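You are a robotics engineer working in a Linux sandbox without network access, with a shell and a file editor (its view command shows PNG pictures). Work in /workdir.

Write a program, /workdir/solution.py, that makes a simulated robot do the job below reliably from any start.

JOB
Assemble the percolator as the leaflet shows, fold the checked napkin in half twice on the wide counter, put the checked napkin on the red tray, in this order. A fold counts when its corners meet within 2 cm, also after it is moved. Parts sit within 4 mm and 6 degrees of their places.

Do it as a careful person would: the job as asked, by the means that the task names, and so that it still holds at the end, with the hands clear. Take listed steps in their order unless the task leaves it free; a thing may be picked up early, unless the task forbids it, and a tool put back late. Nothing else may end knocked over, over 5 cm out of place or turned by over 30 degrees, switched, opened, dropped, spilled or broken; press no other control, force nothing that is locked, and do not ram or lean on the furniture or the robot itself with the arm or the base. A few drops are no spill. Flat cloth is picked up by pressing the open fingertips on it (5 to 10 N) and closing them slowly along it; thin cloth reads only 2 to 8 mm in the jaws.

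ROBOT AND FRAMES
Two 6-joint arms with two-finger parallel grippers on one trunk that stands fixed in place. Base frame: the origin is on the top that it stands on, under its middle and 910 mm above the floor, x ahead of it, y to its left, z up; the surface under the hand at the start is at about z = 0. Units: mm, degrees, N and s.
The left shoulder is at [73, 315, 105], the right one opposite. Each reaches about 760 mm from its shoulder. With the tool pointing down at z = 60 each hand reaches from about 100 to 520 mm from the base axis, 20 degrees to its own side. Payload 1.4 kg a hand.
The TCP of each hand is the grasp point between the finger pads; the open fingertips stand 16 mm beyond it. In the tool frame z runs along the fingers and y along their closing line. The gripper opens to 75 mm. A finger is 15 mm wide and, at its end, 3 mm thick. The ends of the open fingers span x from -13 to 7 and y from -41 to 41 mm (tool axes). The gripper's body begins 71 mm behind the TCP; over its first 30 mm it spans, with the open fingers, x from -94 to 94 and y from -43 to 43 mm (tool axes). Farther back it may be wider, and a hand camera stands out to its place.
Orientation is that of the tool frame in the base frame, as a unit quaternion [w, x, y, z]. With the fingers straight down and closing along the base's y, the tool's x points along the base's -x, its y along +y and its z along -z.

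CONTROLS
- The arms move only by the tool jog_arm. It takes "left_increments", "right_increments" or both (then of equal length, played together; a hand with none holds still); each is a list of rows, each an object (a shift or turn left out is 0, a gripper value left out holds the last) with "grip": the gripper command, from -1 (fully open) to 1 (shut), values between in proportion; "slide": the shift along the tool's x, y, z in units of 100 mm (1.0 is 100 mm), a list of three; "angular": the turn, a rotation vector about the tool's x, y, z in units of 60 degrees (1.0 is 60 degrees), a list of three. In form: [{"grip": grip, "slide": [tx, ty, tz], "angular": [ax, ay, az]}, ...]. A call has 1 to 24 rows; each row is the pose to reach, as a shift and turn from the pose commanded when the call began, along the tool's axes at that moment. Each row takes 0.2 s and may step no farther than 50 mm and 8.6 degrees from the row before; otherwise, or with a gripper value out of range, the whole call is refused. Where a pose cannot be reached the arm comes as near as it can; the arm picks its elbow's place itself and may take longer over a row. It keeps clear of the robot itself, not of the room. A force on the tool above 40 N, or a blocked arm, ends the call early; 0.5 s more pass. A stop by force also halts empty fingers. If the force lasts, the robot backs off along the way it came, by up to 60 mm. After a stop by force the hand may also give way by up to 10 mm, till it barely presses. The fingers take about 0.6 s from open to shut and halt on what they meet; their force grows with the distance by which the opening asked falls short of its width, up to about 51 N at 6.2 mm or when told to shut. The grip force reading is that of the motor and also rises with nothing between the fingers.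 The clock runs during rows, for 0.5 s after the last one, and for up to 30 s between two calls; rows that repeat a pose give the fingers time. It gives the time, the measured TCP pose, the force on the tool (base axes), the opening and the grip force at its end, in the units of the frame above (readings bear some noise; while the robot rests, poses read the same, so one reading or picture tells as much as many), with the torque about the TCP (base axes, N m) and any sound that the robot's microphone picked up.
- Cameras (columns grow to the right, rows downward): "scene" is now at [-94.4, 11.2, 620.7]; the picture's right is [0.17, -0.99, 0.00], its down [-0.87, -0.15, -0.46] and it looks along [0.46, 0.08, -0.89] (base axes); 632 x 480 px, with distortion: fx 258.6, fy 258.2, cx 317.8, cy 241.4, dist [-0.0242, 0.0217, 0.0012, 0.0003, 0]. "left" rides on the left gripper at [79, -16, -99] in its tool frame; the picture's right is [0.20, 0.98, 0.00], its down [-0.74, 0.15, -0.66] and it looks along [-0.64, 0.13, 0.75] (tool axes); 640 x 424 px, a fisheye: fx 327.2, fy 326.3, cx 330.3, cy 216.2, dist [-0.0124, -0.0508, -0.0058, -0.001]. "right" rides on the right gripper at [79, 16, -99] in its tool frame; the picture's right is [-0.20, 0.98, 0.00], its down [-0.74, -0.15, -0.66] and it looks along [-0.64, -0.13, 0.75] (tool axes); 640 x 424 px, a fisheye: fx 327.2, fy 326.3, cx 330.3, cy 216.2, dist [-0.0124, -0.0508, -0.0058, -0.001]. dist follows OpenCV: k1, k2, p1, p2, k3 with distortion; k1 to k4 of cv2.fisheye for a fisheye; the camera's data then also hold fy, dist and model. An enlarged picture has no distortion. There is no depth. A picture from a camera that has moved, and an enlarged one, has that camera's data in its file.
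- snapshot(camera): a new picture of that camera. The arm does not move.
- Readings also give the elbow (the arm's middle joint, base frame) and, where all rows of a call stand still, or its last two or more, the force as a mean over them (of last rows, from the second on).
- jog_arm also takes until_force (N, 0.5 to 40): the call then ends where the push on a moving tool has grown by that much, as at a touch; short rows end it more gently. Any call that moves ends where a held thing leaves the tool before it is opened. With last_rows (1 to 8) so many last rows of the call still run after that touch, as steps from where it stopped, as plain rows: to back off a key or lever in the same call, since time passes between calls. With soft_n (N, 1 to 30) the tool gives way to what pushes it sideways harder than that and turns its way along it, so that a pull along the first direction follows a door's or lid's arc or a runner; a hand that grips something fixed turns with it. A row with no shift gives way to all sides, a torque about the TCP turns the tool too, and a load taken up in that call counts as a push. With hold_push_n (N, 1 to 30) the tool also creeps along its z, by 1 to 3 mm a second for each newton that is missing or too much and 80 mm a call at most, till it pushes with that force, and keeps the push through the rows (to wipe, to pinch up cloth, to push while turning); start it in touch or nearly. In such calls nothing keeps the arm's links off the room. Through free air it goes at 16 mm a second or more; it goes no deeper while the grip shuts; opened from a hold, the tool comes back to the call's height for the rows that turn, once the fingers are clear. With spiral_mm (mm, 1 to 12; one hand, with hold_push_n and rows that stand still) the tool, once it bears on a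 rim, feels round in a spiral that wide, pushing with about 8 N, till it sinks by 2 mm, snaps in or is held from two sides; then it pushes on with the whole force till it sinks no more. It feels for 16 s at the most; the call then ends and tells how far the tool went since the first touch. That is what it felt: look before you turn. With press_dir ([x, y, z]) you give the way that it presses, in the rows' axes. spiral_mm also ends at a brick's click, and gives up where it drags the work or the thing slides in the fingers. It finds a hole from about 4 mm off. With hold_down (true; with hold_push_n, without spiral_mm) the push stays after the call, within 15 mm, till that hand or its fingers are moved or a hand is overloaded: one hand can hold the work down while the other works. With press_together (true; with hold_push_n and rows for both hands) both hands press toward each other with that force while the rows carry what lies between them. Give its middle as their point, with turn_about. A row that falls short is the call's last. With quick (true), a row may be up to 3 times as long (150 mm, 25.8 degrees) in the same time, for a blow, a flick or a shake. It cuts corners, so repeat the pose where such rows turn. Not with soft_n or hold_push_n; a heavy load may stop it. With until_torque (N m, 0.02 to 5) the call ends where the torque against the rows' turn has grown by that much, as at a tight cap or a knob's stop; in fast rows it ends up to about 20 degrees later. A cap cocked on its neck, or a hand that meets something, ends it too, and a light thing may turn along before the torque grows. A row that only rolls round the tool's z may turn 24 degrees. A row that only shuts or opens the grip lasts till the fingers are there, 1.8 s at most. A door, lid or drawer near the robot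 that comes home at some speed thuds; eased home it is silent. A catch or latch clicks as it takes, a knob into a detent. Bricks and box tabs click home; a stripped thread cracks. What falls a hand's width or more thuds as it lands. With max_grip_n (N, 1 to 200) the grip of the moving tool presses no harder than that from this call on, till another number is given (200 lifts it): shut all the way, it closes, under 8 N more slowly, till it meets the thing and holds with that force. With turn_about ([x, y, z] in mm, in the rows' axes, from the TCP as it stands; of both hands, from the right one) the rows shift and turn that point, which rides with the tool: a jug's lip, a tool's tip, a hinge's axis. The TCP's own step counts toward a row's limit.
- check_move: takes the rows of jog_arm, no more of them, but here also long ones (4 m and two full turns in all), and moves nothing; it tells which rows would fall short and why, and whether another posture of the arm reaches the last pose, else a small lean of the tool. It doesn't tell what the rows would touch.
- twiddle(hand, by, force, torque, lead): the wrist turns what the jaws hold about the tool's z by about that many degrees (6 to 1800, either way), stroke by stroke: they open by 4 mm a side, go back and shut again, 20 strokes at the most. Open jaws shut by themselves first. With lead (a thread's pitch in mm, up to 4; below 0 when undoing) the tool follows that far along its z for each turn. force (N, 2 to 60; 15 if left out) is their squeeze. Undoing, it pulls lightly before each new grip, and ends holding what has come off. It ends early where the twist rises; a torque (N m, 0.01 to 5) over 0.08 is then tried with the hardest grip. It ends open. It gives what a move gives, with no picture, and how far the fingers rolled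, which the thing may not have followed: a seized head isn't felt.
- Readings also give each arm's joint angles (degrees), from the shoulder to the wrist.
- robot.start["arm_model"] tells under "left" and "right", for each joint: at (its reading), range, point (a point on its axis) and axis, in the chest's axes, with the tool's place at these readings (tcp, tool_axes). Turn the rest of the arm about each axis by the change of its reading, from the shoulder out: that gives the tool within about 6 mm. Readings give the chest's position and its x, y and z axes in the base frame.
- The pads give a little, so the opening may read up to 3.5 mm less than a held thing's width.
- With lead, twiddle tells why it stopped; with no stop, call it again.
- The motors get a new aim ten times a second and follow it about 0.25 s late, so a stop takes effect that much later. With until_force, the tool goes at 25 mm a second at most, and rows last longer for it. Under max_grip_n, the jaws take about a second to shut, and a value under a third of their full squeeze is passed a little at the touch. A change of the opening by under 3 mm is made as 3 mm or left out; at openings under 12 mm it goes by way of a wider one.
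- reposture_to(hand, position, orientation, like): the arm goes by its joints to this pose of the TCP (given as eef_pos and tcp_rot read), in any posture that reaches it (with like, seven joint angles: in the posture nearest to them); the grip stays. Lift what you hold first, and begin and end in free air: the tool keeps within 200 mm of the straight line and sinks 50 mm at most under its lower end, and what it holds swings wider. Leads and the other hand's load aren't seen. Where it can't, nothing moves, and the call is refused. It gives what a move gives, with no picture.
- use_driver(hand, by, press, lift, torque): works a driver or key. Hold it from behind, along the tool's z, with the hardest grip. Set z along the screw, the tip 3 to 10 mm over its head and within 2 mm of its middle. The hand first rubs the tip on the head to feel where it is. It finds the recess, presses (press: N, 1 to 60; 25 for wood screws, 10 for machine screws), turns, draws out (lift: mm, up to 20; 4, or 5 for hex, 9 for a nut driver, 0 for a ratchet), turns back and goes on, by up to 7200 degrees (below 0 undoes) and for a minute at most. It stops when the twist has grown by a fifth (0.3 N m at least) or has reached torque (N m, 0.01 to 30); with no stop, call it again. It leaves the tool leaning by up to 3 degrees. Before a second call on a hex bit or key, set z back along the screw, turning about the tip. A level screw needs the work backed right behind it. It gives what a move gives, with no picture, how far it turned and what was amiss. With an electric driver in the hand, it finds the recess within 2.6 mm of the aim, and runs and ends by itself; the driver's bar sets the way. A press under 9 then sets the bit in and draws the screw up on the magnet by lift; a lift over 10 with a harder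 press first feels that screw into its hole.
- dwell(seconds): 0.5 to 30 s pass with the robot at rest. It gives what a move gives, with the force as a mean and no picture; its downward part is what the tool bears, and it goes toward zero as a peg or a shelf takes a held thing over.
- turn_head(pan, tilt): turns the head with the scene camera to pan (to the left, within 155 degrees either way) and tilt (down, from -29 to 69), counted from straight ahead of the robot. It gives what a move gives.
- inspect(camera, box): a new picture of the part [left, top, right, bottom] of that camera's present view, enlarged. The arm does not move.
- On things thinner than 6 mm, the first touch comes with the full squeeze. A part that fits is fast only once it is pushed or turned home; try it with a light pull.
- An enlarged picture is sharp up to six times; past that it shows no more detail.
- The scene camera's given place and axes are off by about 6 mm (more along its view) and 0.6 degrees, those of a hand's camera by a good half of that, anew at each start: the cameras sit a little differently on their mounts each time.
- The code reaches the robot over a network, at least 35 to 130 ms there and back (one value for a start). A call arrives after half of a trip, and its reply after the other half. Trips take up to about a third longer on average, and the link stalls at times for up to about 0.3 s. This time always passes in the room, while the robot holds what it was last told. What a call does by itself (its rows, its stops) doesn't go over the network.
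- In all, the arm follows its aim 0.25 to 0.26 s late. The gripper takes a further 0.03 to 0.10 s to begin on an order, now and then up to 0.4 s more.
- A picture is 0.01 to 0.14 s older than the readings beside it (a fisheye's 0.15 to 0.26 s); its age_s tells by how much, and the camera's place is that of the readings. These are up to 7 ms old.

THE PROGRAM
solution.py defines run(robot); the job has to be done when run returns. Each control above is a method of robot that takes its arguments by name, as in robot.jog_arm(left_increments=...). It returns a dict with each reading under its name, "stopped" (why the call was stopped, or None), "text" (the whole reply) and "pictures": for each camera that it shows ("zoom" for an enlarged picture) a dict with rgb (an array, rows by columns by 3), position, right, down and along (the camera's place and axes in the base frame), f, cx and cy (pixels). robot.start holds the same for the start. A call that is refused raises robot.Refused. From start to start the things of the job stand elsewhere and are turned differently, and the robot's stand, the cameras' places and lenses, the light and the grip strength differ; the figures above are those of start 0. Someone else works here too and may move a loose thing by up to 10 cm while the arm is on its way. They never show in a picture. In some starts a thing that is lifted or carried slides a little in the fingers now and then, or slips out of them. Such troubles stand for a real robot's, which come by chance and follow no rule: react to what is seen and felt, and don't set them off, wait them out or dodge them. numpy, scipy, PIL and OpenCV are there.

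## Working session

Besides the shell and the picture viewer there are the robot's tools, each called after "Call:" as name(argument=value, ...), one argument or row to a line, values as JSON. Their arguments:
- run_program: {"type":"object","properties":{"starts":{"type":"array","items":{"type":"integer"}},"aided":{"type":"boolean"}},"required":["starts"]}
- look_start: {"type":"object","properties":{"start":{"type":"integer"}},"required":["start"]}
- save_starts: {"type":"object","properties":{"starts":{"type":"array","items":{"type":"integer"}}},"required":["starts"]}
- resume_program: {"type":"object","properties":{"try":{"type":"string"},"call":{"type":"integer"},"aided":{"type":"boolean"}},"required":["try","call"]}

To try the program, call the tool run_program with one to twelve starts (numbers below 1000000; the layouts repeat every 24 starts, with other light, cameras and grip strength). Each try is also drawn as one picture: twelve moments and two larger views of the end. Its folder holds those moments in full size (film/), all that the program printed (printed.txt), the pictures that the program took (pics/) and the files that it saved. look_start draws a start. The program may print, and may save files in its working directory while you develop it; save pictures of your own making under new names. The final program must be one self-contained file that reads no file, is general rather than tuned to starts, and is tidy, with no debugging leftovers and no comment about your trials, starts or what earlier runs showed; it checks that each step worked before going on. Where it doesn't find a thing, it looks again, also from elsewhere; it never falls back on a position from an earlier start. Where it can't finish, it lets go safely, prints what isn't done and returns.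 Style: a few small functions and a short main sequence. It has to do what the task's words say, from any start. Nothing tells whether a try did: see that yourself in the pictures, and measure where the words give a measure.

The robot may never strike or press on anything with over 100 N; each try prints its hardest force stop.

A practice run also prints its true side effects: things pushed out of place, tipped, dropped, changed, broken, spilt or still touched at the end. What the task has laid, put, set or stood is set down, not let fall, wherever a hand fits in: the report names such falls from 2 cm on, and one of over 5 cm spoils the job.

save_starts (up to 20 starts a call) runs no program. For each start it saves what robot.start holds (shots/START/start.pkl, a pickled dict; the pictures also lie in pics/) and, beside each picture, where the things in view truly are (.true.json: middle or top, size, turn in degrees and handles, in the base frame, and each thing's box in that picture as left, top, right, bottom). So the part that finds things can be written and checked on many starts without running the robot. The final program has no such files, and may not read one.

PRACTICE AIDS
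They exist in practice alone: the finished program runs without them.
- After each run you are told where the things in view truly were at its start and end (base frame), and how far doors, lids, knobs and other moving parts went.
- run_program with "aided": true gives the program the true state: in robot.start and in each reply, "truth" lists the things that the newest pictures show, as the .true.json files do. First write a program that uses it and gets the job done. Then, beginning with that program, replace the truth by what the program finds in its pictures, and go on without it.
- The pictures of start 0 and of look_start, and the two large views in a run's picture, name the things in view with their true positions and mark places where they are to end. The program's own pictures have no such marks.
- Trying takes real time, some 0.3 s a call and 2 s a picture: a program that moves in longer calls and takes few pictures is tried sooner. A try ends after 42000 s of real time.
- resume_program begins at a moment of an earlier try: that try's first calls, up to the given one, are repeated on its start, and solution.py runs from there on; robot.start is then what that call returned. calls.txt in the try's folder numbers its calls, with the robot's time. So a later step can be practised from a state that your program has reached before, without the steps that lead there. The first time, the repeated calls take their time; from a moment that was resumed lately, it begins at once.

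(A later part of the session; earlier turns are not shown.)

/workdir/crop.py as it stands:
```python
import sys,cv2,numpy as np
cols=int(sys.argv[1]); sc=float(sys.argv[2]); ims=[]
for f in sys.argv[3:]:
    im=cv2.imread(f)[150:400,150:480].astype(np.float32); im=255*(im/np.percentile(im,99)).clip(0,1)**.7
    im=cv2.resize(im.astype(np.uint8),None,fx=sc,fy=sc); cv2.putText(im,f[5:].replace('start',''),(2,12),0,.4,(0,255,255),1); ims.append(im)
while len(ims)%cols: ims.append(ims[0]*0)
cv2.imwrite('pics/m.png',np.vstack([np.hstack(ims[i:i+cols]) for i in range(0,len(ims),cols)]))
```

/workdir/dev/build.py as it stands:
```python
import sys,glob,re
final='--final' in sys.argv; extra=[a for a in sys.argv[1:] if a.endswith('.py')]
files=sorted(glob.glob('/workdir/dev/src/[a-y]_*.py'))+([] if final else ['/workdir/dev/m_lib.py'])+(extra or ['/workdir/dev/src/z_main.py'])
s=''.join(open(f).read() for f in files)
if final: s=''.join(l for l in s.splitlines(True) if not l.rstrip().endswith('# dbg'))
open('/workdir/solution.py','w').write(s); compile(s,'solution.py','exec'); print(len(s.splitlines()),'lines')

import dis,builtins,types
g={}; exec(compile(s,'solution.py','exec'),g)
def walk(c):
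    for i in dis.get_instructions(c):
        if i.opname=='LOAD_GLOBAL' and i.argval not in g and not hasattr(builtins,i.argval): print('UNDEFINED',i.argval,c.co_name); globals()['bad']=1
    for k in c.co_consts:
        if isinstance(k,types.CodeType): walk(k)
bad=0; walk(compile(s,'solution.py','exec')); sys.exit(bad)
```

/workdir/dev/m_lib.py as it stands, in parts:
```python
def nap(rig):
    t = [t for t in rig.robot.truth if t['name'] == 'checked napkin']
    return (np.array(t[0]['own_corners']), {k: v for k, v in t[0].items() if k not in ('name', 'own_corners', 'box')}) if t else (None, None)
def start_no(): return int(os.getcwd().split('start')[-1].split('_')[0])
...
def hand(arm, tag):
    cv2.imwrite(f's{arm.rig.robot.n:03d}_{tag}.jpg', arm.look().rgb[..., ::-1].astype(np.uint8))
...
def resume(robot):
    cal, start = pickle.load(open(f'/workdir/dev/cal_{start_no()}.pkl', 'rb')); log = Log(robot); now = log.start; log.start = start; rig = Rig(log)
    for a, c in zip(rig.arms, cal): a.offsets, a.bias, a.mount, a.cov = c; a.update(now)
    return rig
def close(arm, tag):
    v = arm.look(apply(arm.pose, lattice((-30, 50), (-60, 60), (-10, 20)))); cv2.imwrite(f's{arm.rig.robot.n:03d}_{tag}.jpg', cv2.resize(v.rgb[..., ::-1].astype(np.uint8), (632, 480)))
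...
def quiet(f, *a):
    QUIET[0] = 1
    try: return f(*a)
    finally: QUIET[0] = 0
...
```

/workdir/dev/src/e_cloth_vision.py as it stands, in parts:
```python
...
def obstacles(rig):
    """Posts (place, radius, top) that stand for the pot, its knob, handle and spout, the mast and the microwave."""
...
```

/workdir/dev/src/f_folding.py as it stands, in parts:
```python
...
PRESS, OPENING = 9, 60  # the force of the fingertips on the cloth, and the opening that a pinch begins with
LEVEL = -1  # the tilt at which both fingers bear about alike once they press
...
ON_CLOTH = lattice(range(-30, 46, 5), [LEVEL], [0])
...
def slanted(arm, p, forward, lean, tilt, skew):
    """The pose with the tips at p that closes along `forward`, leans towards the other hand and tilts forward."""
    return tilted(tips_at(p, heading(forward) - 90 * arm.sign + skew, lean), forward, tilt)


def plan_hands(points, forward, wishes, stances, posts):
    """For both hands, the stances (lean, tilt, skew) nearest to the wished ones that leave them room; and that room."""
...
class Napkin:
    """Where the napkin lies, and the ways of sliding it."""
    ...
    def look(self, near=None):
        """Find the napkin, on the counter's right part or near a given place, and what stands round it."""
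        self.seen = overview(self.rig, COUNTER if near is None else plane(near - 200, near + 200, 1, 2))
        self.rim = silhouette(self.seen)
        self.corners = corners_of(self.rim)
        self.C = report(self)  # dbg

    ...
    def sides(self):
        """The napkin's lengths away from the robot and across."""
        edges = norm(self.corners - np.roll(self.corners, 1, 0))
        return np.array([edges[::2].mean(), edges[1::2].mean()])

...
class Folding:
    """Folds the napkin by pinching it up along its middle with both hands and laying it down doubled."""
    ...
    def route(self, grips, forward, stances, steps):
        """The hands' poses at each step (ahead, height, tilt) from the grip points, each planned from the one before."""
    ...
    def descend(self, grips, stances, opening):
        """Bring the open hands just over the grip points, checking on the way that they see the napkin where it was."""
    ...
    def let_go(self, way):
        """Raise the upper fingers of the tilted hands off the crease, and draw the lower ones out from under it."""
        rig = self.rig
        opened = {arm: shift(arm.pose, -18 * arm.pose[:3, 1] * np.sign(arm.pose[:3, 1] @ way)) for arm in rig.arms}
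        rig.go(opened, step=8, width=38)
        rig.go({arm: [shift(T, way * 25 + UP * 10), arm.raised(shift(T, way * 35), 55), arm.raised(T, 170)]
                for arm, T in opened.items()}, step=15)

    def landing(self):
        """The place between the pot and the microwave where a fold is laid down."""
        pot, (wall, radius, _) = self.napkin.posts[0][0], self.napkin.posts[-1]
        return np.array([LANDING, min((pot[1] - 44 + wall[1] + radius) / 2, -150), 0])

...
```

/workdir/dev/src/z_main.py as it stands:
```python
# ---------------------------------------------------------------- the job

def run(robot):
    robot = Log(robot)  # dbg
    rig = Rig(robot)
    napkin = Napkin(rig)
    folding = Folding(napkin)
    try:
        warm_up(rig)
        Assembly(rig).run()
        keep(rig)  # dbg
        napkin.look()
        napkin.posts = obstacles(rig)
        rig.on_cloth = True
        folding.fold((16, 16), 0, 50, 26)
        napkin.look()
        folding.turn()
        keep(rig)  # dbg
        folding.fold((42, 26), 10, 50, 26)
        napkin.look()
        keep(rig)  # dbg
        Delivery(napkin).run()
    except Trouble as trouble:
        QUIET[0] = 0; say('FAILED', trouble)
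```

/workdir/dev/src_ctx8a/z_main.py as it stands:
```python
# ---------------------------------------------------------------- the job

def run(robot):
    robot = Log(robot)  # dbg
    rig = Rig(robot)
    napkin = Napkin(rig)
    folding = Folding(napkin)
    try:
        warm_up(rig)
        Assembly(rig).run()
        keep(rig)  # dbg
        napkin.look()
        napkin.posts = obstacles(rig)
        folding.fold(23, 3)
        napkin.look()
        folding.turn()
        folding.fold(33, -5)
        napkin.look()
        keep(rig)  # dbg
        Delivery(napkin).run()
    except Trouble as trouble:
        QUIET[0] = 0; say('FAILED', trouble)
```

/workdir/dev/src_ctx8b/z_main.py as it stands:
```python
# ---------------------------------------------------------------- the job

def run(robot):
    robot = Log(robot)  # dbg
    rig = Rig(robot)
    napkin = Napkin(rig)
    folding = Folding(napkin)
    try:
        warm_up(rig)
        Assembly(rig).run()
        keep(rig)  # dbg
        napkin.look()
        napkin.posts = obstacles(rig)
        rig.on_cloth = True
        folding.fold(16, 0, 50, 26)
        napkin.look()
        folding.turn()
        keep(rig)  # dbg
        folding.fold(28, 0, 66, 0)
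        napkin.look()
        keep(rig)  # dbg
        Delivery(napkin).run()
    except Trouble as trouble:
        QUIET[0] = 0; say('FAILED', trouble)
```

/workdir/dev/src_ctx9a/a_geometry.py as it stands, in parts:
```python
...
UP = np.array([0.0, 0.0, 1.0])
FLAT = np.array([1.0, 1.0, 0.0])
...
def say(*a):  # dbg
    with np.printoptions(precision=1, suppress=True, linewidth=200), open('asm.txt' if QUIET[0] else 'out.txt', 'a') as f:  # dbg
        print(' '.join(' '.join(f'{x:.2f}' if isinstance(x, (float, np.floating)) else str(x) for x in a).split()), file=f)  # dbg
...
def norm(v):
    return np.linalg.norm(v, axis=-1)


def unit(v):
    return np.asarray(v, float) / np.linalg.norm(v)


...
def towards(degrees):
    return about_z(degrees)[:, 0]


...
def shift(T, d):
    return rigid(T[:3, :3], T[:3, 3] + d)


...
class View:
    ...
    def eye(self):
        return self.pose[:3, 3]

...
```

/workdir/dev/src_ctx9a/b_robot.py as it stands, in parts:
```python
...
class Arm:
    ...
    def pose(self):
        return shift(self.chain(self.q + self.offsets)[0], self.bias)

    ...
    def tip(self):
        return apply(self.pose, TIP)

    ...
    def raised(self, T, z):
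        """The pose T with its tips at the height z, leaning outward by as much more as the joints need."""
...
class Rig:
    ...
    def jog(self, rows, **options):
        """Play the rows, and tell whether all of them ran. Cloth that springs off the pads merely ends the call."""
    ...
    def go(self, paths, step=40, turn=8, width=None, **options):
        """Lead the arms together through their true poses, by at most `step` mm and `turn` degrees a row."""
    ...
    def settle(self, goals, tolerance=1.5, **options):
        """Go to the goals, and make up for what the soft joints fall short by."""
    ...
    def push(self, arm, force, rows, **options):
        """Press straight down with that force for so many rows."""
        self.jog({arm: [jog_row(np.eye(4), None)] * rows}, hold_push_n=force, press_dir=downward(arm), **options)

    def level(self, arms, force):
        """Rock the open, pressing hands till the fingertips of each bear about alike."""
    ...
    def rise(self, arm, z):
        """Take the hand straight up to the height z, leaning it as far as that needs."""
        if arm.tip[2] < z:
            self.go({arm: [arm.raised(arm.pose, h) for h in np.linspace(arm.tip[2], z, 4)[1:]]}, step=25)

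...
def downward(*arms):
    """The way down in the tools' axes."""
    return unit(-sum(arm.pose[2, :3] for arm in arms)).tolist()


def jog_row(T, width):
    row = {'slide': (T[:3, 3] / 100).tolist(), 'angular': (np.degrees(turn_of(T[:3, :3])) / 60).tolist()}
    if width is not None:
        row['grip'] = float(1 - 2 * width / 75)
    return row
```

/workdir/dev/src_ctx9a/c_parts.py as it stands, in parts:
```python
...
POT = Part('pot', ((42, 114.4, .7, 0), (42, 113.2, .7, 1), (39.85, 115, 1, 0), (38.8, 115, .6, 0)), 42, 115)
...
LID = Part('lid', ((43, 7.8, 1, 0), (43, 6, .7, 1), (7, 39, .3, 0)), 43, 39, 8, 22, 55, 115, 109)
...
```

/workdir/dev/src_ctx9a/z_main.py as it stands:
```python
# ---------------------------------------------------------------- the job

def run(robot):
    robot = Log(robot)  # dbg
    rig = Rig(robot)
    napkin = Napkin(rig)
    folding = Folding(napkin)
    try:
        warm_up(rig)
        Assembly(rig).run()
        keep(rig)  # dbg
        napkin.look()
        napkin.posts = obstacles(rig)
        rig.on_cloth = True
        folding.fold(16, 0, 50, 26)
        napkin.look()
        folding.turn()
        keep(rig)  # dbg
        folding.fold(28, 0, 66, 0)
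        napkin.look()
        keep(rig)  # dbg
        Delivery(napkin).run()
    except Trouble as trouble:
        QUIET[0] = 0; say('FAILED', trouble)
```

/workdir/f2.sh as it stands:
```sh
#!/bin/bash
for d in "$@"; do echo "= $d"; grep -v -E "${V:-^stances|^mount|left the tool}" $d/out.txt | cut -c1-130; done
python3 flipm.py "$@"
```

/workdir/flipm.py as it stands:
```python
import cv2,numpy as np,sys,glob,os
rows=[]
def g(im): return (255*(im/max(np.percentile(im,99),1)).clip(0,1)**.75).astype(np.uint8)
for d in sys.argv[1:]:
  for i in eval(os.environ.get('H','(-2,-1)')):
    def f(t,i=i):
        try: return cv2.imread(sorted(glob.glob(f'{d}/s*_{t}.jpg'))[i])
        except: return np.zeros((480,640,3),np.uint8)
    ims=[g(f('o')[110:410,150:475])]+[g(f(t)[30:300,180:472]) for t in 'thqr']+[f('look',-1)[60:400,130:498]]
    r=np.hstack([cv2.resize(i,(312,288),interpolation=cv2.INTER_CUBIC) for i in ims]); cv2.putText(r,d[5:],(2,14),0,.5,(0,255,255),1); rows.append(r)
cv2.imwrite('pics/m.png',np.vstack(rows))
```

Call:
resume_program(
  try="058_start3",
  call=244,
  aided=true,
)

```text
start 3: the program ran to its end; ended at 499 s after 145 calls; force stops 0; side effects: gingham napkin is still touched; picture: runs/072_start3/film.png
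truly, at the start (base frame, mm): percolator middle [441.0, 120.0, 58.0], turned -131.0 degrees; pump stem middle [281.0, 349.0, 56.0], turned -178.0 degrees; coil spring middle [343.0, 408.0, 12.0], turned -178.0 degrees; coffee strainer middle [407.0, 349.0, 22.0], turned -178.0 degrees; spreader disc middle [402.0, 480.0, 10.0], turned -178.0 degrees; percolator lid middle [278.0, 467.0, 24.0], turned -178.0 degrees; checked napkin middle [392.0, -166.0, 0.0], its own corners [[164.0, -63.0, 1.0], [288.0, -384.0, 1.0], [609.0, -266.0, 1.0], [486.0, 54.0, 1.0]], 100% lying open; wide counter top [400.0, 70.0, 0.0], turned -90.0 degrees; red tray top [339.0, 412.0, 4.0], turned -178.0 degrees; red tray middle [339.0, 412.0, 6.0], turned -178.0 degrees; microwave door middle [481.0, -493.0, 144.0], turned to 0.0 degrees (shut 0.0, open 100.0); microwave time dial middle [236.0, -468.0, 149.0], turned to 0.0 degrees (shut 0.0, open 330.0); microwave stop button middle [258.0, -477.0, 47.0], slid to -0.0 (shut 0.0, open 2.0); microwave start button middle [214.0, -477.0, 47.0], slid to -0.0 (shut 0.0, open 2.0); orange t-shirt middle [195.0, 794.0, 2.0], its own corners (two of the hem, then the upper outer ends) [[362.0, 1025.0, 2.0], [29.0, 1025.0, 2.0], [-57.0, 679.0, 3.0], [447.0, 679.0, 3.0]], the middle of its top edge [195.0, 591.0, 2.0], 100% lying open; microwave turntable middle [472.0, -663.0, 49.0], turned to 0.0 degrees (shut 0.0, open 90.0)
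truly, at the end (base frame, mm): percolator middle [440.0, 120.0, 58.0], turned -132.0 degrees; percolator lid middle [434.0, 113.0, 129.0], turned 121.0 degrees; checked napkin middle [331.0, -220.0, 4.0], its own corners [[156.0, -167.0, 1.0], [441.0, -92.0, 1.0], [449.0, -94.0, 2.0], [168.0, -175.0, 2.0]], 45% lying open; wide counter top [400.0, 70.0, 0.0], turned -90.0 degrees; red tray top [339.0, 412.0, 4.0], turned -178.0 degrees; microwave time dial middle [236.0, -468.0, 149.0], turned to 0.0 degrees (shut 0.0, open 330.0); microwave stop button middle [258.0, -477.0, 47.0], slid to -0.0 (shut 0.0, open 2.0); microwave door middle [481.0, -493.0, 144.0], turned to 0.0 degrees (shut 0.0, open 100.0); toaster cancel button middle [-10.0, -495.0, 38.0], slid to -0.0 (shut 0.0, open 2.0); microwave turntable middle [472.0, -663.0, 49.0], turned to 0.0 degrees (shut 0.0, open 90.0)
truly, parts that move: microwave door turns from 0 (shut) to 100 (open) degrees: 0 at the start, 0 to 0 on the way, 0 at the end; microwave time dial turns from 0 (shut) to 330 (open) degrees: 0 at the start, 0 to 0 on the way, 0 at the end; microwave stop button slides from 0 (shut) to 2 (open) mm: -0 at the start, -0 to -0 on the way, -0 at the end; microwave start button slides from 0 (shut) to 2 (open) mm: -0 at the start, -0 to -0 on the way, -0 at the end; microwave turntable turns from 0 (shut) to 90 (open) degrees: 0 at the start, 0 to 0 on the way, 0 at the end; toaster cancel button slides from 0 (shut) to 2 (open) mm: -0 at the start, -0 to -0 on the way, -0 at the end
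```

```bash
cd /workdir; cat runs/072*/out.txt | cut -c1-120; python3 crop.py 6 0.9 runs/072*/s*_o.jpg
```

```text
9 -3 m18 f1 t-1.5 z6.3 | m16 f1 t-0.2 z5.2 Bn Bf Tf Tn [6 1 2 6]
9 -2 m14 f0 t-0.1 z5.5 | m-10 f-0 t0.7 z4.9 Bn Bf Tf Tn [21 0 0 20]
NOTE None ['left hand out of reach, approached as far as the arm can: row 2 (row 2: the arm would meet the other arm; sh
9 -1 m15 f0 t-0.1 z5.2 | m-8 f1 t0.8 z5.1 Bn Bf Tf Tn [18 -3 -3 18]
9 0 m-9 f1 t1.3 z6.2 | m-12 f-1 t1.6 z5.4 Bn Bf Tf Tn [16 -5 -6 15]
9 1 m-18 f2 t2.2 z6.7 | m-27 f3 t3.1 z6.3 Bn Bf Tf Tn [16 -4 -3 15]
9 2 m-11 f2 t3.2 z6.7 | m-13 f-1 t4.0 z6.3 Bn Bf Tf Tn [14 -3 -2 14]
NOTE None ['left hand out of reach, approached as far as the arm can: row 2 (row 2: the arm would meet the other arm; sh
25 -3 m-14 f2 t0.6 z4.7 | m-32 f-0 t2.5 z4.2 Bn Bf Tf Tn [29 19 16 27]
NOTE None ['left hand out of reach, approached as far as the arm can: row 3 (row 3: the arm would meet the other arm; sh
25 -2 m-5 f1 t0.6 z4.0 | m-32 f-1 t1.7 z3.3 Bn Bf Tf Tn [35 -3 -2 32]
25 -1 m-29 f1 t0.9 z4.4 | m-36 f-4 t3.1 z3.9 Bn Bf Tf Tn [31 -5 -6 30]
25 0 m-41 f1 t0.8 z4.3 | m-41 f-1 t2.9 z4.2 Bn Bf Tf Tn [22 4 5 21]
25 1 m-49 f2 t2.7 z5.5 | m-43 f-1 t10.8 z3.4 Bn Bf Tf Tn [50 20 21 48]
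NOTE None ['the left forearm leant on something, up to 4 N']
25 2 m-47 f-0 t2.9 z4.8 | m-42 f0 t5.5 z5.3 Bn Bf Tf Tn [28 -2 -2 27]
```

View /workdir/pics/m.png

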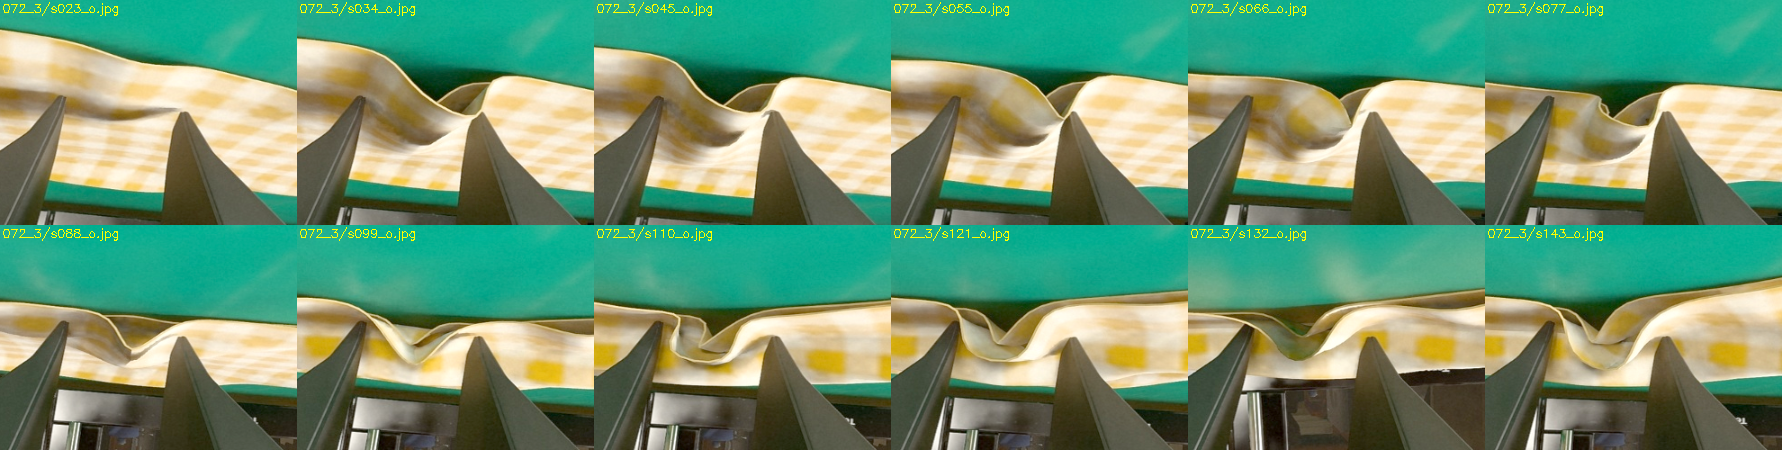

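```bash
cd /workdir && cat > dev/m_k9.py <<'E'
def run(robot):
    global LID
    rig = resume(robot); rig.on_cloth = True; napkin = Napkin(rig); quiet(napkin.look)
    lefty = start_no() not in (41, 51, 53)
    if not lefty: LID = POT
    napkin.posts = obstacles(rig); F = Folding(napkin)
    arm, other = rig.arms if lefty else rig.arms[::-1]; order = [0, 1, 2, 3] if lefty else [3, 2, 1, 0]
    grips, f = F.grips((42, 26), 0), napkin.forward; Cs = napkin.C
    stances, room = plan_hands(grips, f, dict.fromkeys(grips, (0, LEVEL, 0)), ON_CLOTH, napkin.posts)
    quiet(F.descend, grips, stances, 56); rig.go({other: other.raised(shift(other.pose, [0, 50 * other.sign, 0]), 150)})
    def corners(): arm.look(); return nap(rig)[0]
    def state(): return f'm{100 * arm.moment @ unit(np.cross(arm.pose[:3, 1], UP)):.0f} t{np.degrees(arm.pose[2, 1]):.1f}'
    for ahead, opening in ((0, 42), (-50, 36), (50, 48), (-95, 42), (95, 36), (-25, 48), (25, 42), (-75, 48), (75, 36)):
        rig.go({arm: shift(arm.pose, UP * 45)}, width=opening); C = corners(); d = C - Cs; a = 0.5 + ahead / 340
        p = grips[arm] + f * ahead + ((1 - a) * d[0] + a * d[1]) * FLAT
        T = slanted(arm, p, f, stances[arm][0], LEVEL, 0)
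        rig.go({arm: shift(T, UP * 30)}); rig.settle({arm: shift(T, UP * 12)}, 1.2, step=25); arm.log = []
        rig.push(arm, PRESS, 8, hold_down=True); rig.level([arm], PRESS); s0 = state(); C0 = corners(); t0 = arm.tip
        ws = list(np.linspace(opening, 13, 9)[1:])
        quiet(lambda: rig.jog({arm: [jog_row(np.eye(4), w) for w in ws + [13]]}, hold_push_n=PRESS, press_dir=downward(arm), hold_down=True))
        s1 = state(); C1 = corners(); close(arm, 'o'); t1, w = arm.tip, arm.width
        quiet(lambda: rig.jog({arm: [jog_row(np.eye(4), w) for w in ws[-2::-1] + [opening + 4] * 2]}, hold_push_n=PRESS, press_dir=downward(arm), hold_down=True))
        say(ahead, opening, round(w), len(arm.log), s0, '|', s1, 'feed', ((C1 - C0 - (t1 - t0)) @ f)[order].round().astype(int), 'drift', round((t0 - p) @ f), round((t1 - t0) @ f), 'cloth', round((C0 - C).mean(0) @ f))
        rig.push(arm, 1, 8)
    rig.rise(arm, 150)
E
python3 dev/build.py dev/m_k9.py
```

```text
1408 lines
```

Call:
resume_program(
  try="058_start29",
  call=285,
  aided=true,
)

```text
start 29: the program ran to its end; ended at 534 s after 150 calls; force stops 0; side effects: gingham napkin is still touched; picture: runs/073_start29/film.png
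truly, at the start (base frame, mm): percolator middle [386.0, 98.0, 58.0], turned -168.0 degrees; pump stem middle [278.0, 461.0, 56.0], turned 86.0 degrees; coil spring middle [329.0, 393.0, 12.0], turned 86.0 degrees; coffee strainer middle [263.0, 336.0, 22.0], turned 86.0 degrees; spreader disc middle [394.0, 326.0, 10.0], turned 86.0 degrees; percolator lid middle [395.0, 450.0, 24.0], turned 86.0 degrees; checked napkin middle [353.0, -197.0, 0.0], its own corners [[136.0, -73.0, 1.0], [228.0, -403.0, 1.0], [560.0, -318.0, 1.0], [468.0, 12.0, 1.0]], 100% lying open; wide counter top [400.0, 70.0, 0.0], turned -90.0 degrees; red tray top [333.0, 397.0, 4.0], turned 86.0 degrees; red tray middle [333.0, 397.0, 6.0], turned 86.0 degrees; microwave door middle [481.0, -493.0, 144.0], turned to 0.0 degrees (shut 0.0, open 100.0); microwave time dial middle [236.0, -468.0, 149.0], turned to 0.0 degrees (shut 0.0, open 330.0); microwave stop button middle [258.0, -477.0, 47.0], slid to -0.0 (shut 0.0, open 2.0); orange t-shirt middle [195.0, 794.0, 2.0], its own corners (two of the hem, then the upper outer ends) [[362.0, 1025.0, 2.0], [29.0, 1025.0, 2.0], [-57.0, 679.0, 3.0], [447.0, 679.0, 3.0]], the middle of its top edge [195.0, 591.0, 2.0], 100% lying open; microwave start button middle [214.0, -477.0, 47.0], slid to -0.0 (shut 0.0, open 2.0); microwave turntable middle [472.0, -663.0, 49.0], turned to 0.0 degrees (shut 0.0, open 90.0)
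truly, at the end (base frame, mm): percolator middle [386.0, 99.0, 58.0], turned -169.0 degrees; percolator lid middle [376.0, 97.0, 129.0], turned 29.0 degrees; checked napkin middle [432.0, -250.0, 4.0], its own corners [[302.0, -150.0, 2.0], [590.0, -194.0, 1.0], [519.0, -146.0, 1.0], [337.0, -132.0, 1.0]], 49% lying open; wide counter top [400.0, 70.0, 0.0], turned -90.0 degrees; red tray top [333.0, 397.0, 4.0], turned 86.0 degrees; microwave time dial middle [236.0, -468.0, 149.0], turned to 0.0 degrees (shut 0.0, open 330.0); microwave stop button middle [258.0, -477.0, 47.0], slid to -0.0 (shut 0.0, open 2.0); microwave start button middle [214.0, -477.0, 47.0], slid to -0.0 (shut 0.0, open 2.0); microwave door middle [481.0, -493.0, 144.0], turned to 0.0 degrees (shut 0.0, open 100.0); microwave turntable middle [472.0, -663.0, 49.0], turned to 0.0 degrees (shut 0.0, open 90.0); toaster cancel button middle [-10.0, -495.0, 38.0], slid to -0.0 (shut 0.0, open 2.0); toaster browning dial middle [-70.0, -492.0, 38.0], turned to 100.0 degrees (shut 0.0, open 250.0)
truly, parts that move: microwave door turns from 0 (shut) to 100 (open) degrees: 0 at the start, 0 to 0 on the way, 0 at the end; microwave time dial turns from 0 (shut) to 330 (open) degrees: 0 at the start, 0 to 0 on the way, 0 at the end; microwave stop button slides from 0 (shut) to 2 (open) mm: -0 at the start, -0 to -0 on the way, -0 at the end; microwave start button slides from 0 (shut) to 2 (open) mm: -0 at the start, -0 to -0 on the way, -0 at the end; microwave turntable turns from 0 (shut) to 90 (open) degrees: 0 at the start, 0 to 0 on the way, 0 at the end; toaster browning dial turns from 0 (shut) to 250 (open) degrees: 100 at the start, 100 to 100 on the way, 100 at the end; toaster cancel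 button slides from 0 (shut) to 2 (open) mm: -0 at the start, -0 to -0 on the way, -0 at the end
```

Call:
resume_program(
  try="070_start53",
  call=85,
  aided=true,
)

```text
start 53: the program ran to its end; ended at 337 s after 153 calls; force stops 0; side effects: none; picture: runs/074_start53/film.png
truly, at the start (base frame, mm): percolator middle [386.0, 98.0, 58.0], turned -168.0 degrees; pump stem middle [278.0, 461.0, 56.0], turned 86.0 degrees; coil spring middle [329.0, 393.0, 12.0], turned 86.0 degrees; coffee strainer middle [263.0, 336.0, 22.0], turned 86.0 degrees; spreader disc middle [394.0, 326.0, 10.0], turned 86.0 degrees; percolator lid middle [395.0, 450.0, 24.0], turned 86.0 degrees; checked napkin middle [353.0, -197.0, 0.0], its own corners [[136.0, -73.0, 1.0], [228.0, -403.0, 1.0], [560.0, -318.0, 1.0], [468.0, 12.0, 1.0]], 100% lying open; wide counter top [400.0, 70.0, 0.0], turned -90.0 degrees; red tray top [333.0, 397.0, 4.0], turned 86.0 degrees; red tray middle [333.0, 397.0, 6.0], turned 86.0 degrees; microwave door middle [481.0, -493.0, 144.0], turned to 0.0 degrees (shut 0.0, open 100.0); microwave time dial middle [236.0, -468.0, 149.0], turned to 0.0 degrees (shut 0.0, open 330.0); microwave stop button middle [258.0, -477.0, 47.0], slid to -0.0 (shut 0.0, open 2.0); orange t-shirt middle [195.0, 794.0, 2.0], its own corners (two of the hem, then the upper outer ends) [[362.0, 1025.0, 2.0], [29.0, 1025.0, 2.0], [-57.0, 679.0, 3.0], [447.0, 679.0, 3.0]], the middle of its top edge [195.0, 591.0, 2.0], 100% lying open; microwave start button middle [214.0, -477.0, 47.0], slid to -0.0 (shut 0.0, open 2.0); microwave turntable middle [472.0, -663.0, 49.0], turned to 0.0 degrees (shut 0.0, open 90.0)
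truly, at the end (base frame, mm): percolator middle [386.0, 98.0, 58.0], turned -168.0 degrees; pump stem middle [278.0, 461.0, 56.0], turned 86.0 degrees; coil spring middle [329.0, 393.0, 12.0], turned 86.0 degrees; coffee strainer middle [263.0, 336.0, 22.0], turned 86.0 degrees; percolator lid middle [395.0, 450.0, 24.0], turned 86.0 degrees; checked napkin middle [338.0, -206.0, 2.0], its own corners [[203.0, -335.0, 1.0], [512.0, -252.0, 1.0], [505.0, -256.0, 1.0], [186.0, -309.0, 1.0]], 51% lying open; wide counter top [400.0, 70.0, 0.0], turned -90.0 degrees; red tray top [333.0, 397.0, 4.0], turned 86.0 degrees; microwave door middle [481.0, -493.0, 144.0], turned to 0.0 degrees (shut 0.0, open 100.0); microwave time dial middle [236.0, -468.0, 149.0], turned to 0.0 degrees (shut 0.0, open 330.0); microwave turntable middle [472.0, -663.0, 49.0], turned to 0.0 degrees (shut 0.0, open 90.0)
truly, parts that move: microwave door turns from 0 (shut) to 100 (open) degrees: 0 at the start, 0 to 0 on the way, 0 at the end; microwave time dial turns from 0 (shut) to 330 (open) degrees: 0 at the start, 0 to 0 on the way, 0 at the end; microwave stop button slides from 0 (shut) to 2 (open) mm: -0 at the start, -0 to -0 on the way, -0 at the end; microwave start button slides from 0 (shut) to 2 (open) mm: -0 at the start, -0 to -0 on the way, -0 at the end; microwave turntable turns from 0 (shut) to 90 (open) degrees: 0 at the start, 0 to 0 on the way, 0 at the end; toaster cancel button slides from 0 (shut) to 2 (open) mm: -0 at the start, -0 to -0 on the way, -0 at the end; toaster browning dial turns from 0 (shut) to 250 (open) degrees: 100 at the start, 100 to 100 on the way, 100 at the end
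```

```bash
cd /workdir; cat runs/073*/out.txt runs/074*/out.txt | cut -c1-120; python3 crop.py 9 0.62 runs/073*/s*_o.jpg runs/074*/s*_o.jpg
```

```text
0 42 12 0 m-3 t0.1 | m-10 t0.9 feed [ 21 -2 -16 19] drift 6 4 cloth 4
-50 36 12 2 m-6 t0.2 | m-7 t0.4 feed [15 -2 -3 16] drift 6 2 cloth 3
50 48 12 0 m-4 t0.0 | m-10 t1.4 feed [ 20 -8 -24 32] drift 2 5 cloth 12
-95 42 12 0 m-5 t0.2 | m-6 t0.5 feed [21 -1 -2 21] drift 4 1 cloth -24
95 36 12 1 m-7 t-0.0 | m-11 t0.2 feed [19 1 0 20] drift -21 0 cloth 101
-25 48 12 1 m-8 t0.2 | m-2 t0.5 feed [30 5 4 33] drift -6 2 cloth 3
25 42 12 5 m-4 t0.2 | m-14 t0.2 feed [25 7 9 20] drift -30 0 cloth 18
-75 48 11 3 m-4 t0.2 | m-15 t0.4 feed [24 0 -1 29] drift 16 -1 cloth -3
NOTE None ["left hand out of reach, approached as far as the arm can: row 1 (row 1: the arm can't take that pose from th
NOTE None ["left hand out of reach, approached as far as the arm can: row 1 (row 1: the arm can't take that pose from th
NOTE None ["left hand out of reach, approached as far as the arm can: row 1 (row 1: the arm can't take that pose from th
75 36 13 8 m-22 t0.9 | m-8 t0.1 feed [3 3 3 3] drift -54 -3 cloth 2
NOTE None ["left hand out of reach, approached as far as the arm can: row 2 (row 2: the arm can't take that pose from th
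NOTE None ["left hand out of reach, approached as far as the arm can: row 2 (row 2: the arm can't take that pose from th
0 42 12 4 m6 t-0.6 | m5 t-0.9 feed [ 10 -1 -15 18] drift 2 1 cloth 0
-50 36 12 1 m-6 t-0.2 | m-2 t-0.4 feed [ 5 -1 0 16] drift 3 1 cloth 0
50 48 11 1 m9 t-0.9 | m2 t-1.3 feed [ 24 -15 -24 18] drift 2 2 cloth 2
-95 42 11 1 m-4 t1.0 | m13 t2.0 feed [15 3 4 20] drift 3 -3 cloth 1
95 36 13 1 m-2 t-0.8 | m6 t-1.2 feed [ -2 -7 -19 -3] drift 7 1 cloth 2
-25 48 13 7 m5 t-0.5 | m2 t-0.7 feed [10 -1 0 24] drift 4 2 cloth 0
25 42 12 7 m-6 t-0.5 | m8 t-0.9 feed [ 9 -12 -4 9] drift 3 1 cloth 2
-75 48 12 1 m-5 t0.2 | m4 t0.2 feed [21 -4 -4 26] drift 4 -1 cloth 1
75 36 12 1 m-2 t-0.4 | m5 t-0.9 feed [ -2 -3 -24 -4] drift 4 1 cloth 2
```

View /workdir/pics/m.png

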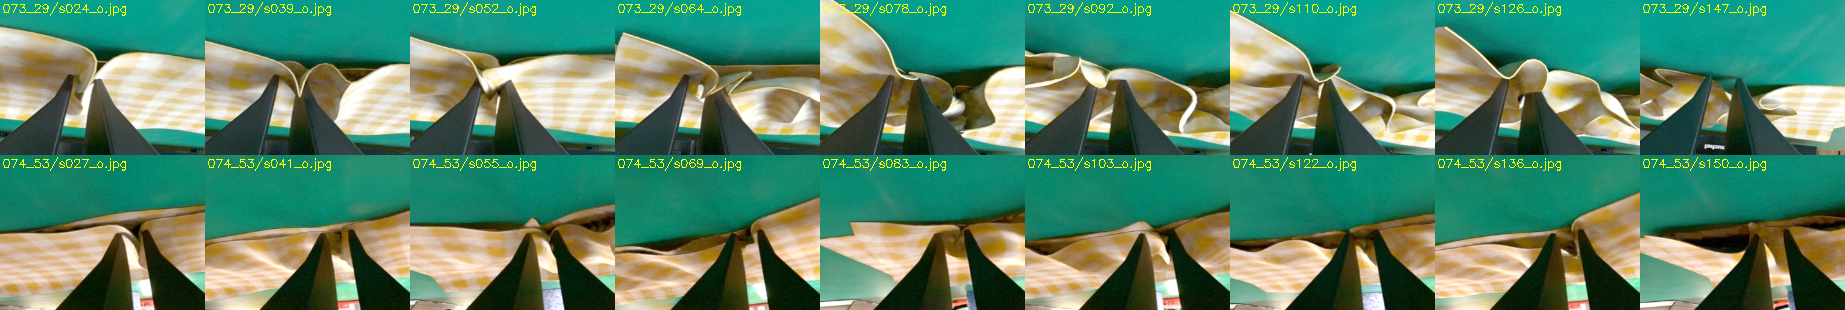

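```bash
cd /workdir && cat > dev/m_k6.py <<'E'
def pinch1(rig, arm, opening, till):
    arm.log = []; rig.push(arm, PRESS, 8, hold_down=True); rig.level([arm], PRESS)
    press = dict(hold_push_n=PRESS, press_dir=downward(arm), hold_down=True)
    rig.jog({arm: [jog_row(np.eye(4), w) for w in [*range(opening - 4, max(till, 13), -4), max(till, 13), max(till, 13)]]}, **press)
    close(arm, 'o')
    if till: rig.push(arm, 1, 10)
    while not rig.jog({arm: [jog_row(np.eye(4), 0)] * 3}, **({} if till else press)): pass
def fold2(self, free, insets, ahead, first, second, lift):
    rig, napkin = self.rig, self.napkin; closed = rig.arms[free is rig.left]; order = [0, 1, 2, 3] if free is rig.left else [3, 2, 1, 0]
    grips, forward, hang = self.grips(insets, ahead), napkin.forward, napkin.sides[0] / 2 - 10
    stances, room = plan_hands(grips, forward, dict.fromkeys(grips, (0, LEVEL, 0)), ON_CLOTH, napkin.posts)
    def rel(tag, pic):
        pic(free, tag); C = nap(rig)[0][order]; say(tag, 'Bn Bf Tf Tn', norm(C - free.tip).round().astype(int), 'w', free.width, closed.width, 'z', round(free.tip[2]), round(closed.tip[2]), '#', rig.robot.n)
    low = self.descend(grips, stances, first[0]); out = np.cross(UP, forward) * free.sign
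    rig.go({free: shift(low[free], UP * 30)}, width=second[0])
    pinch1(rig, closed, *first)
    rig.settle({closed: shift(low[closed], UP * lift)}, 2, step=10); rel('p', close); hand(closed, 'c')
    span = norm(np.subtract(*grips.values())); pull = span - np.sqrt(span ** 2 - (lift + 10) ** 2)
    rig.settle({free: shift(low[free], UP * 14 - out * pull)}, 1.2, step=25)
    pinch1(rig, free, *second)
    apart = {arm: np.cross(UP, forward) * arm.sign * 4 for arm in grips}
    grips = {arm: p + apart[arm] for arm, p in grips.items()}
    rig.settle({arm: shift(T, UP * 50 + apart[arm]) for arm, T in low.items()}, 4, step=15); rel('t', hand)
    rig.go(self.route(grips, forward, stances, [(0, 70, 0), (0, 110, 10), (0, hang + 20, 30)]), step=15)
    ends = {arm: self.landing() + [0, arm.sign * (span / 2 + 4), 0] for arm in grips}
    paths = self.route(ends, towards(0), stances, [(hang + 45, hang + 20, 40), (hang + 25, hang, 40), (hang - 20, hang - 20, 40), (hang - 60, hang - 52, 40), (10, 20, 45), (0, 13, 45)])
    rig.go({arm: path[0] for arm, path in paths.items()}, step=15); rel('h', hand)
    rig.go({arm: path[1:] for arm, path in paths.items()}, step=15); rel('q', close)
    self.let_go(-towards(0))
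def run(robot):
    global LID
    rig = resume(robot); rig.on_cloth = True; napkin = Napkin(rig); quiet(napkin.look)
    lefty = start_no() not in (41, 51, 53)
    if not lefty: LID = POT
    napkin.posts = obstacles(rig)
    try: fold2(Folding(napkin), *((rig.left, (36, 22)) if lefty else (rig.right, (22, 22))), 0, (50, 0), (44, 0), 35); napkin.look()
    except Trouble as t: say('FAILED', t)
E
python3 dev/build.py dev/m_k6.py
cat > ridge.py <<'E'
import cv2,numpy as np,sys,glob
rows=[]
def g(im): return (255*(im/max(np.percentile(im,99),1)).clip(0,1)**.75).astype(np.uint8)
for d in sys.argv[1:]:
    def f(t,i=-1):
        try: return cv2.imread(sorted(glob.glob(f'{d}/s*_{t}.jpg'))[i])
        except: return np.zeros((480,640,3),np.uint8)
    ims=[g(f('c')[30:300,180:472]),g(f('p')[110:410,150:475]),g(f('o')[110:410,150:475]),g(f('t')[70:250,230:425]),f('h')[0:300,160:485],f('look')[60:400,130:498]]
    r=np.hstack([cv2.resize(i,(312,288),interpolation=cv2.INTER_CUBIC) for i in ims]); cv2.putText(r,d[5:],(2,14),0,.5,(0,255,255),1); rows.append(r)
cv2.imwrite('pics/m.png',np.vstack(rows))
E
sed -i 's/flipm.py/ridge.py/' f2.sh
```

```text
1420 lines
```

Call:
resume_program(
  try="058_start29",
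  call=285,
  aided=true,
)

```text
start 29: the program ran to its end; ended at 416 s after 49 calls; force stops 0; side effects: none; picture: runs/075_start29/film.png
truly, at the start (base frame, mm): percolator middle [386.0, 98.0, 58.0], turned -168.0 degrees; pump stem middle [278.0, 461.0, 56.0], turned 86.0 degrees; coil spring middle [329.0, 393.0, 12.0], turned 86.0 degrees; coffee strainer middle [263.0, 336.0, 22.0], turned 86.0 degrees; spreader disc middle [394.0, 326.0, 10.0], turned 86.0 degrees; percolator lid middle [395.0, 450.0, 24.0], turned 86.0 degrees; checked napkin middle [353.0, -197.0, 0.0], its own corners [[136.0, -73.0, 1.0], [228.0, -403.0, 1.0], [560.0, -318.0, 1.0], [468.0, 12.0, 1.0]], 100% lying open; wide counter top [400.0, 70.0, 0.0], turned -90.0 degrees; red tray top [333.0, 397.0, 4.0], turned 86.0 degrees; red tray middle [333.0, 397.0, 6.0], turned 86.0 degrees; microwave door middle [481.0, -493.0, 144.0], turned to 0.0 degrees (shut 0.0, open 100.0); microwave time dial middle [236.0, -468.0, 149.0], turned to 0.0 degrees (shut 0.0, open 330.0); microwave stop button middle [258.0, -477.0, 47.0], slid to -0.0 (shut 0.0, open 2.0); orange t-shirt middle [195.0, 794.0, 2.0], its own corners (two of the hem, then the upper outer ends) [[362.0, 1025.0, 2.0], [29.0, 1025.0, 2.0], [-57.0, 679.0, 3.0], [447.0, 679.0, 3.0]], the middle of its top edge [195.0, 591.0, 2.0], 100% lying open; microwave start button middle [214.0, -477.0, 47.0], slid to -0.0 (shut 0.0, open 2.0); microwave turntable middle [472.0, -663.0, 49.0], turned to 0.0 degrees (shut 0.0, open 90.0)
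truly, at the end (base frame, mm): percolator middle [386.0, 99.0, 58.0], turned -169.0 degrees; percolator lid middle [376.0, 97.0, 129.0], turned 29.0 degrees; checked napkin middle [360.0, -229.0, 10.0], its own corners [[390.0, -218.0, 1.0], [478.0, -240.0, 1.0], [428.0, -124.0, 1.0], [427.0, -145.0, 1.0]], 30% lying open; red tray top [333.0, 397.0, 4.0], turned 86.0 degrees; microwave time dial middle [236.0, -468.0, 149.0], turned to 0.0 degrees (shut 0.0, open 330.0); microwave door middle [481.0, -493.0, 144.0], turned to 0.0 degrees (shut 0.0, open 100.0); microwave stop button middle [258.0, -477.0, 47.0], slid to -0.0 (shut 0.0, open 2.0); red tray middle [333.0, 397.0, 6.0], turned 86.0 degrees; microwave start button middle [214.0, -477.0, 47.0], slid to -0.0 (shut 0.0, open 2.0); glass dish middle [425.0, -678.0, 296.0], turned 180.0 degrees
truly, parts that move: microwave door turns from 0 (shut) to 100 (open) degrees: 0 at the start, 0 to 0 on the way, 0 at the end; microwave time dial turns from 0 (shut) to 330 (open) degrees: 0 at the start, 0 to 0 on the way, 0 at the end; microwave stop button slides from 0 (shut) to 2 (open) mm: -0 at the start, -0 to -0 on the way, -0 at the end; microwave start button slides from 0 (shut) to 2 (open) mm: -0 at the start, -0 to -0 on the way, -0 at the end; microwave turntable turns from 0 (shut) to 90 (open) degrees: 0 at the start, 0 to 0 on the way, 0 at the end; toaster browning dial turns from 0 (shut) to 250 (open) degrees: 100 at the start, 100 to 100 on the way, 100 at the end; toaster cancel button slides from 0 (shut) to 2 (open) mm: -0 at the start, -0 to -0 on the way, -0 at the end
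```

Call:
resume_program(
  try="070_start53",
  call=85,
  aided=true,
)

```text
start 53: the program ran to its end; ended at 224 s after 42 calls; force stops 0; side effects: none; picture: runs/076_start53/film.png
truly, at the start (base frame, mm): percolator middle [386.0, 98.0, 58.0], turned -168.0 degrees; pump stem middle [278.0, 461.0, 56.0], turned 86.0 degrees; coil spring middle [329.0, 393.0, 12.0], turned 86.0 degrees; coffee strainer middle [263.0, 336.0, 22.0], turned 86.0 degrees; spreader disc middle [394.0, 326.0, 10.0], turned 86.0 degrees; percolator lid middle [395.0, 450.0, 24.0], turned 86.0 degrees; checked napkin middle [353.0, -197.0, 0.0], its own corners [[136.0, -73.0, 1.0], [228.0, -403.0, 1.0], [560.0, -318.0, 1.0], [468.0, 12.0, 1.0]], 100% lying open; wide counter top [400.0, 70.0, 0.0], turned -90.0 degrees; red tray top [333.0, 397.0, 4.0], turned 86.0 degrees; red tray middle [333.0, 397.0, 6.0], turned 86.0 degrees; microwave door middle [481.0, -493.0, 144.0], turned to 0.0 degrees (shut 0.0, open 100.0); microwave time dial middle [236.0, -468.0, 149.0], turned to 0.0 degrees (shut 0.0, open 330.0); microwave stop button middle [258.0, -477.0, 47.0], slid to -0.0 (shut 0.0, open 2.0); orange t-shirt middle [195.0, 794.0, 2.0], its own corners (two of the hem, then the upper outer ends) [[362.0, 1025.0, 2.0], [29.0, 1025.0, 2.0], [-57.0, 679.0, 3.0], [447.0, 679.0, 3.0]], the middle of its top edge [195.0, 591.0, 2.0], 100% lying open; microwave start button middle [214.0, -477.0, 47.0], slid to -0.0 (shut 0.0, open 2.0); microwave turntable middle [472.0, -663.0, 49.0], turned to 0.0 degrees (shut 0.0, open 90.0)
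truly, at the end (base frame, mm): percolator middle [386.0, 98.0, 58.0], turned -168.0 degrees; pump stem middle [278.0, 461.0, 56.0], turned 86.0 degrees; coil spring middle [329.0, 393.0, 12.0], turned 86.0 degrees; coffee strainer middle [263.0, 336.0, 22.0], turned 86.0 degrees; spreader disc middle [394.0, 326.0, 10.0], turned 86.0 degrees; percolator lid middle [395.0, 450.0, 24.0], turned 86.0 degrees; checked napkin middle [369.0, -132.0, 16.0], its own corners [[445.0, -207.0, 1.0], [439.0, -197.0, 6.0], [484.0, -104.0, 1.0], [383.0, -145.0, 1.0]], 23% lying open; red tray top [333.0, 397.0, 4.0], turned 86.0 degrees; microwave time dial middle [236.0, -468.0, 149.0], turned to 0.0 degrees (shut 0.0, open 330.0); microwave door middle [481.0, -493.0, 144.0], turned to 0.0 degrees (shut 0.0, open 100.0); microwave stop button middle [258.0, -477.0, 47.0], slid to -0.0 (shut 0.0, open 2.0); red tray middle [333.0, 397.0, 6.0], turned 86.0 degrees; microwave start button middle [214.0, -477.0, 47.0], slid to -0.0 (shut 0.0, open 2.0); glass dish middle [425.0, -678.0, 296.0], turned 180.0 degrees
truly, parts that move: microwave door turns from 0 (shut) to 100 (open) degrees: 0 at the start, 0 to 0 on the way, 0 at the end; microwave time dial turns from 0 (shut) to 330 (open) degrees: 0 at the start, 0 to 0 on the way, 0 at the end; microwave stop button slides from 0 (shut) to 2 (open) mm: -0 at the start, -0 to -0 on the way, -0 at the end; microwave start button slides from 0 (shut) to 2 (open) mm: -0 at the start, -0 to -0 on the way, -0 at the end; microwave turntable turns from 0 (shut) to 90 (open) degrees: 0 at the start, 0 to 0 on the way, 0 at the end; toaster cancel button slides from 0 (shut) to 2 (open) mm: -0 at the start, -0 to -0 on the way, -0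 at the end
```

```bash
cd /workdir; ./f2.sh runs/075* runs/076*
```

```text
= runs/075_start29
p Bn Bf Tf Tn [186 161 165 171] w 43.80 2.00 z 25 36 # 28
t Bn Bf Tf Tn [168 175 148 148] w 1.70 2.00 z 47 54 # 40
h Bn Bf Tf Tn [211 210 144 158] w 1.70 2.30 z 183 181 # 43
q Bn Bf Tf Tn [136 223 150 150] w 1.70 2.30 z 19 16 # 45
look [ 356. -222.] -9 [161. 184.] gaps 91 101 82 126 108 21 [[-34,-42],[56,-50],[-12,57],[-10,36]] z 31 # 49
= runs/076_start53
NOTE None ["left hand out of reach, approached as far as the arm can: row 16 (row 16: the arm can't take that pose from this postu
p Bn Bf Tf Tn [145 204 201 146] w 44.00 1.60 z 30 39 # 22
t Bn Bf Tf Tn [132 212 209 139] w 0.00 1.60 z 48 47 # 33
h Bn Bf Tf Tn [226 255 183 195] w 0.00 1.60 z 179 187 # 36
q Bn Bf Tf Tn [159 258 171 175] w 0.00 1.60 z 15 15 # 38
look [ 399. -130.] -31 [148. 148.] gaps 13 110 88 103 77 109 [[29,-34],[18,-28],[9,75],[-56,-12]] z 50 # 42
```

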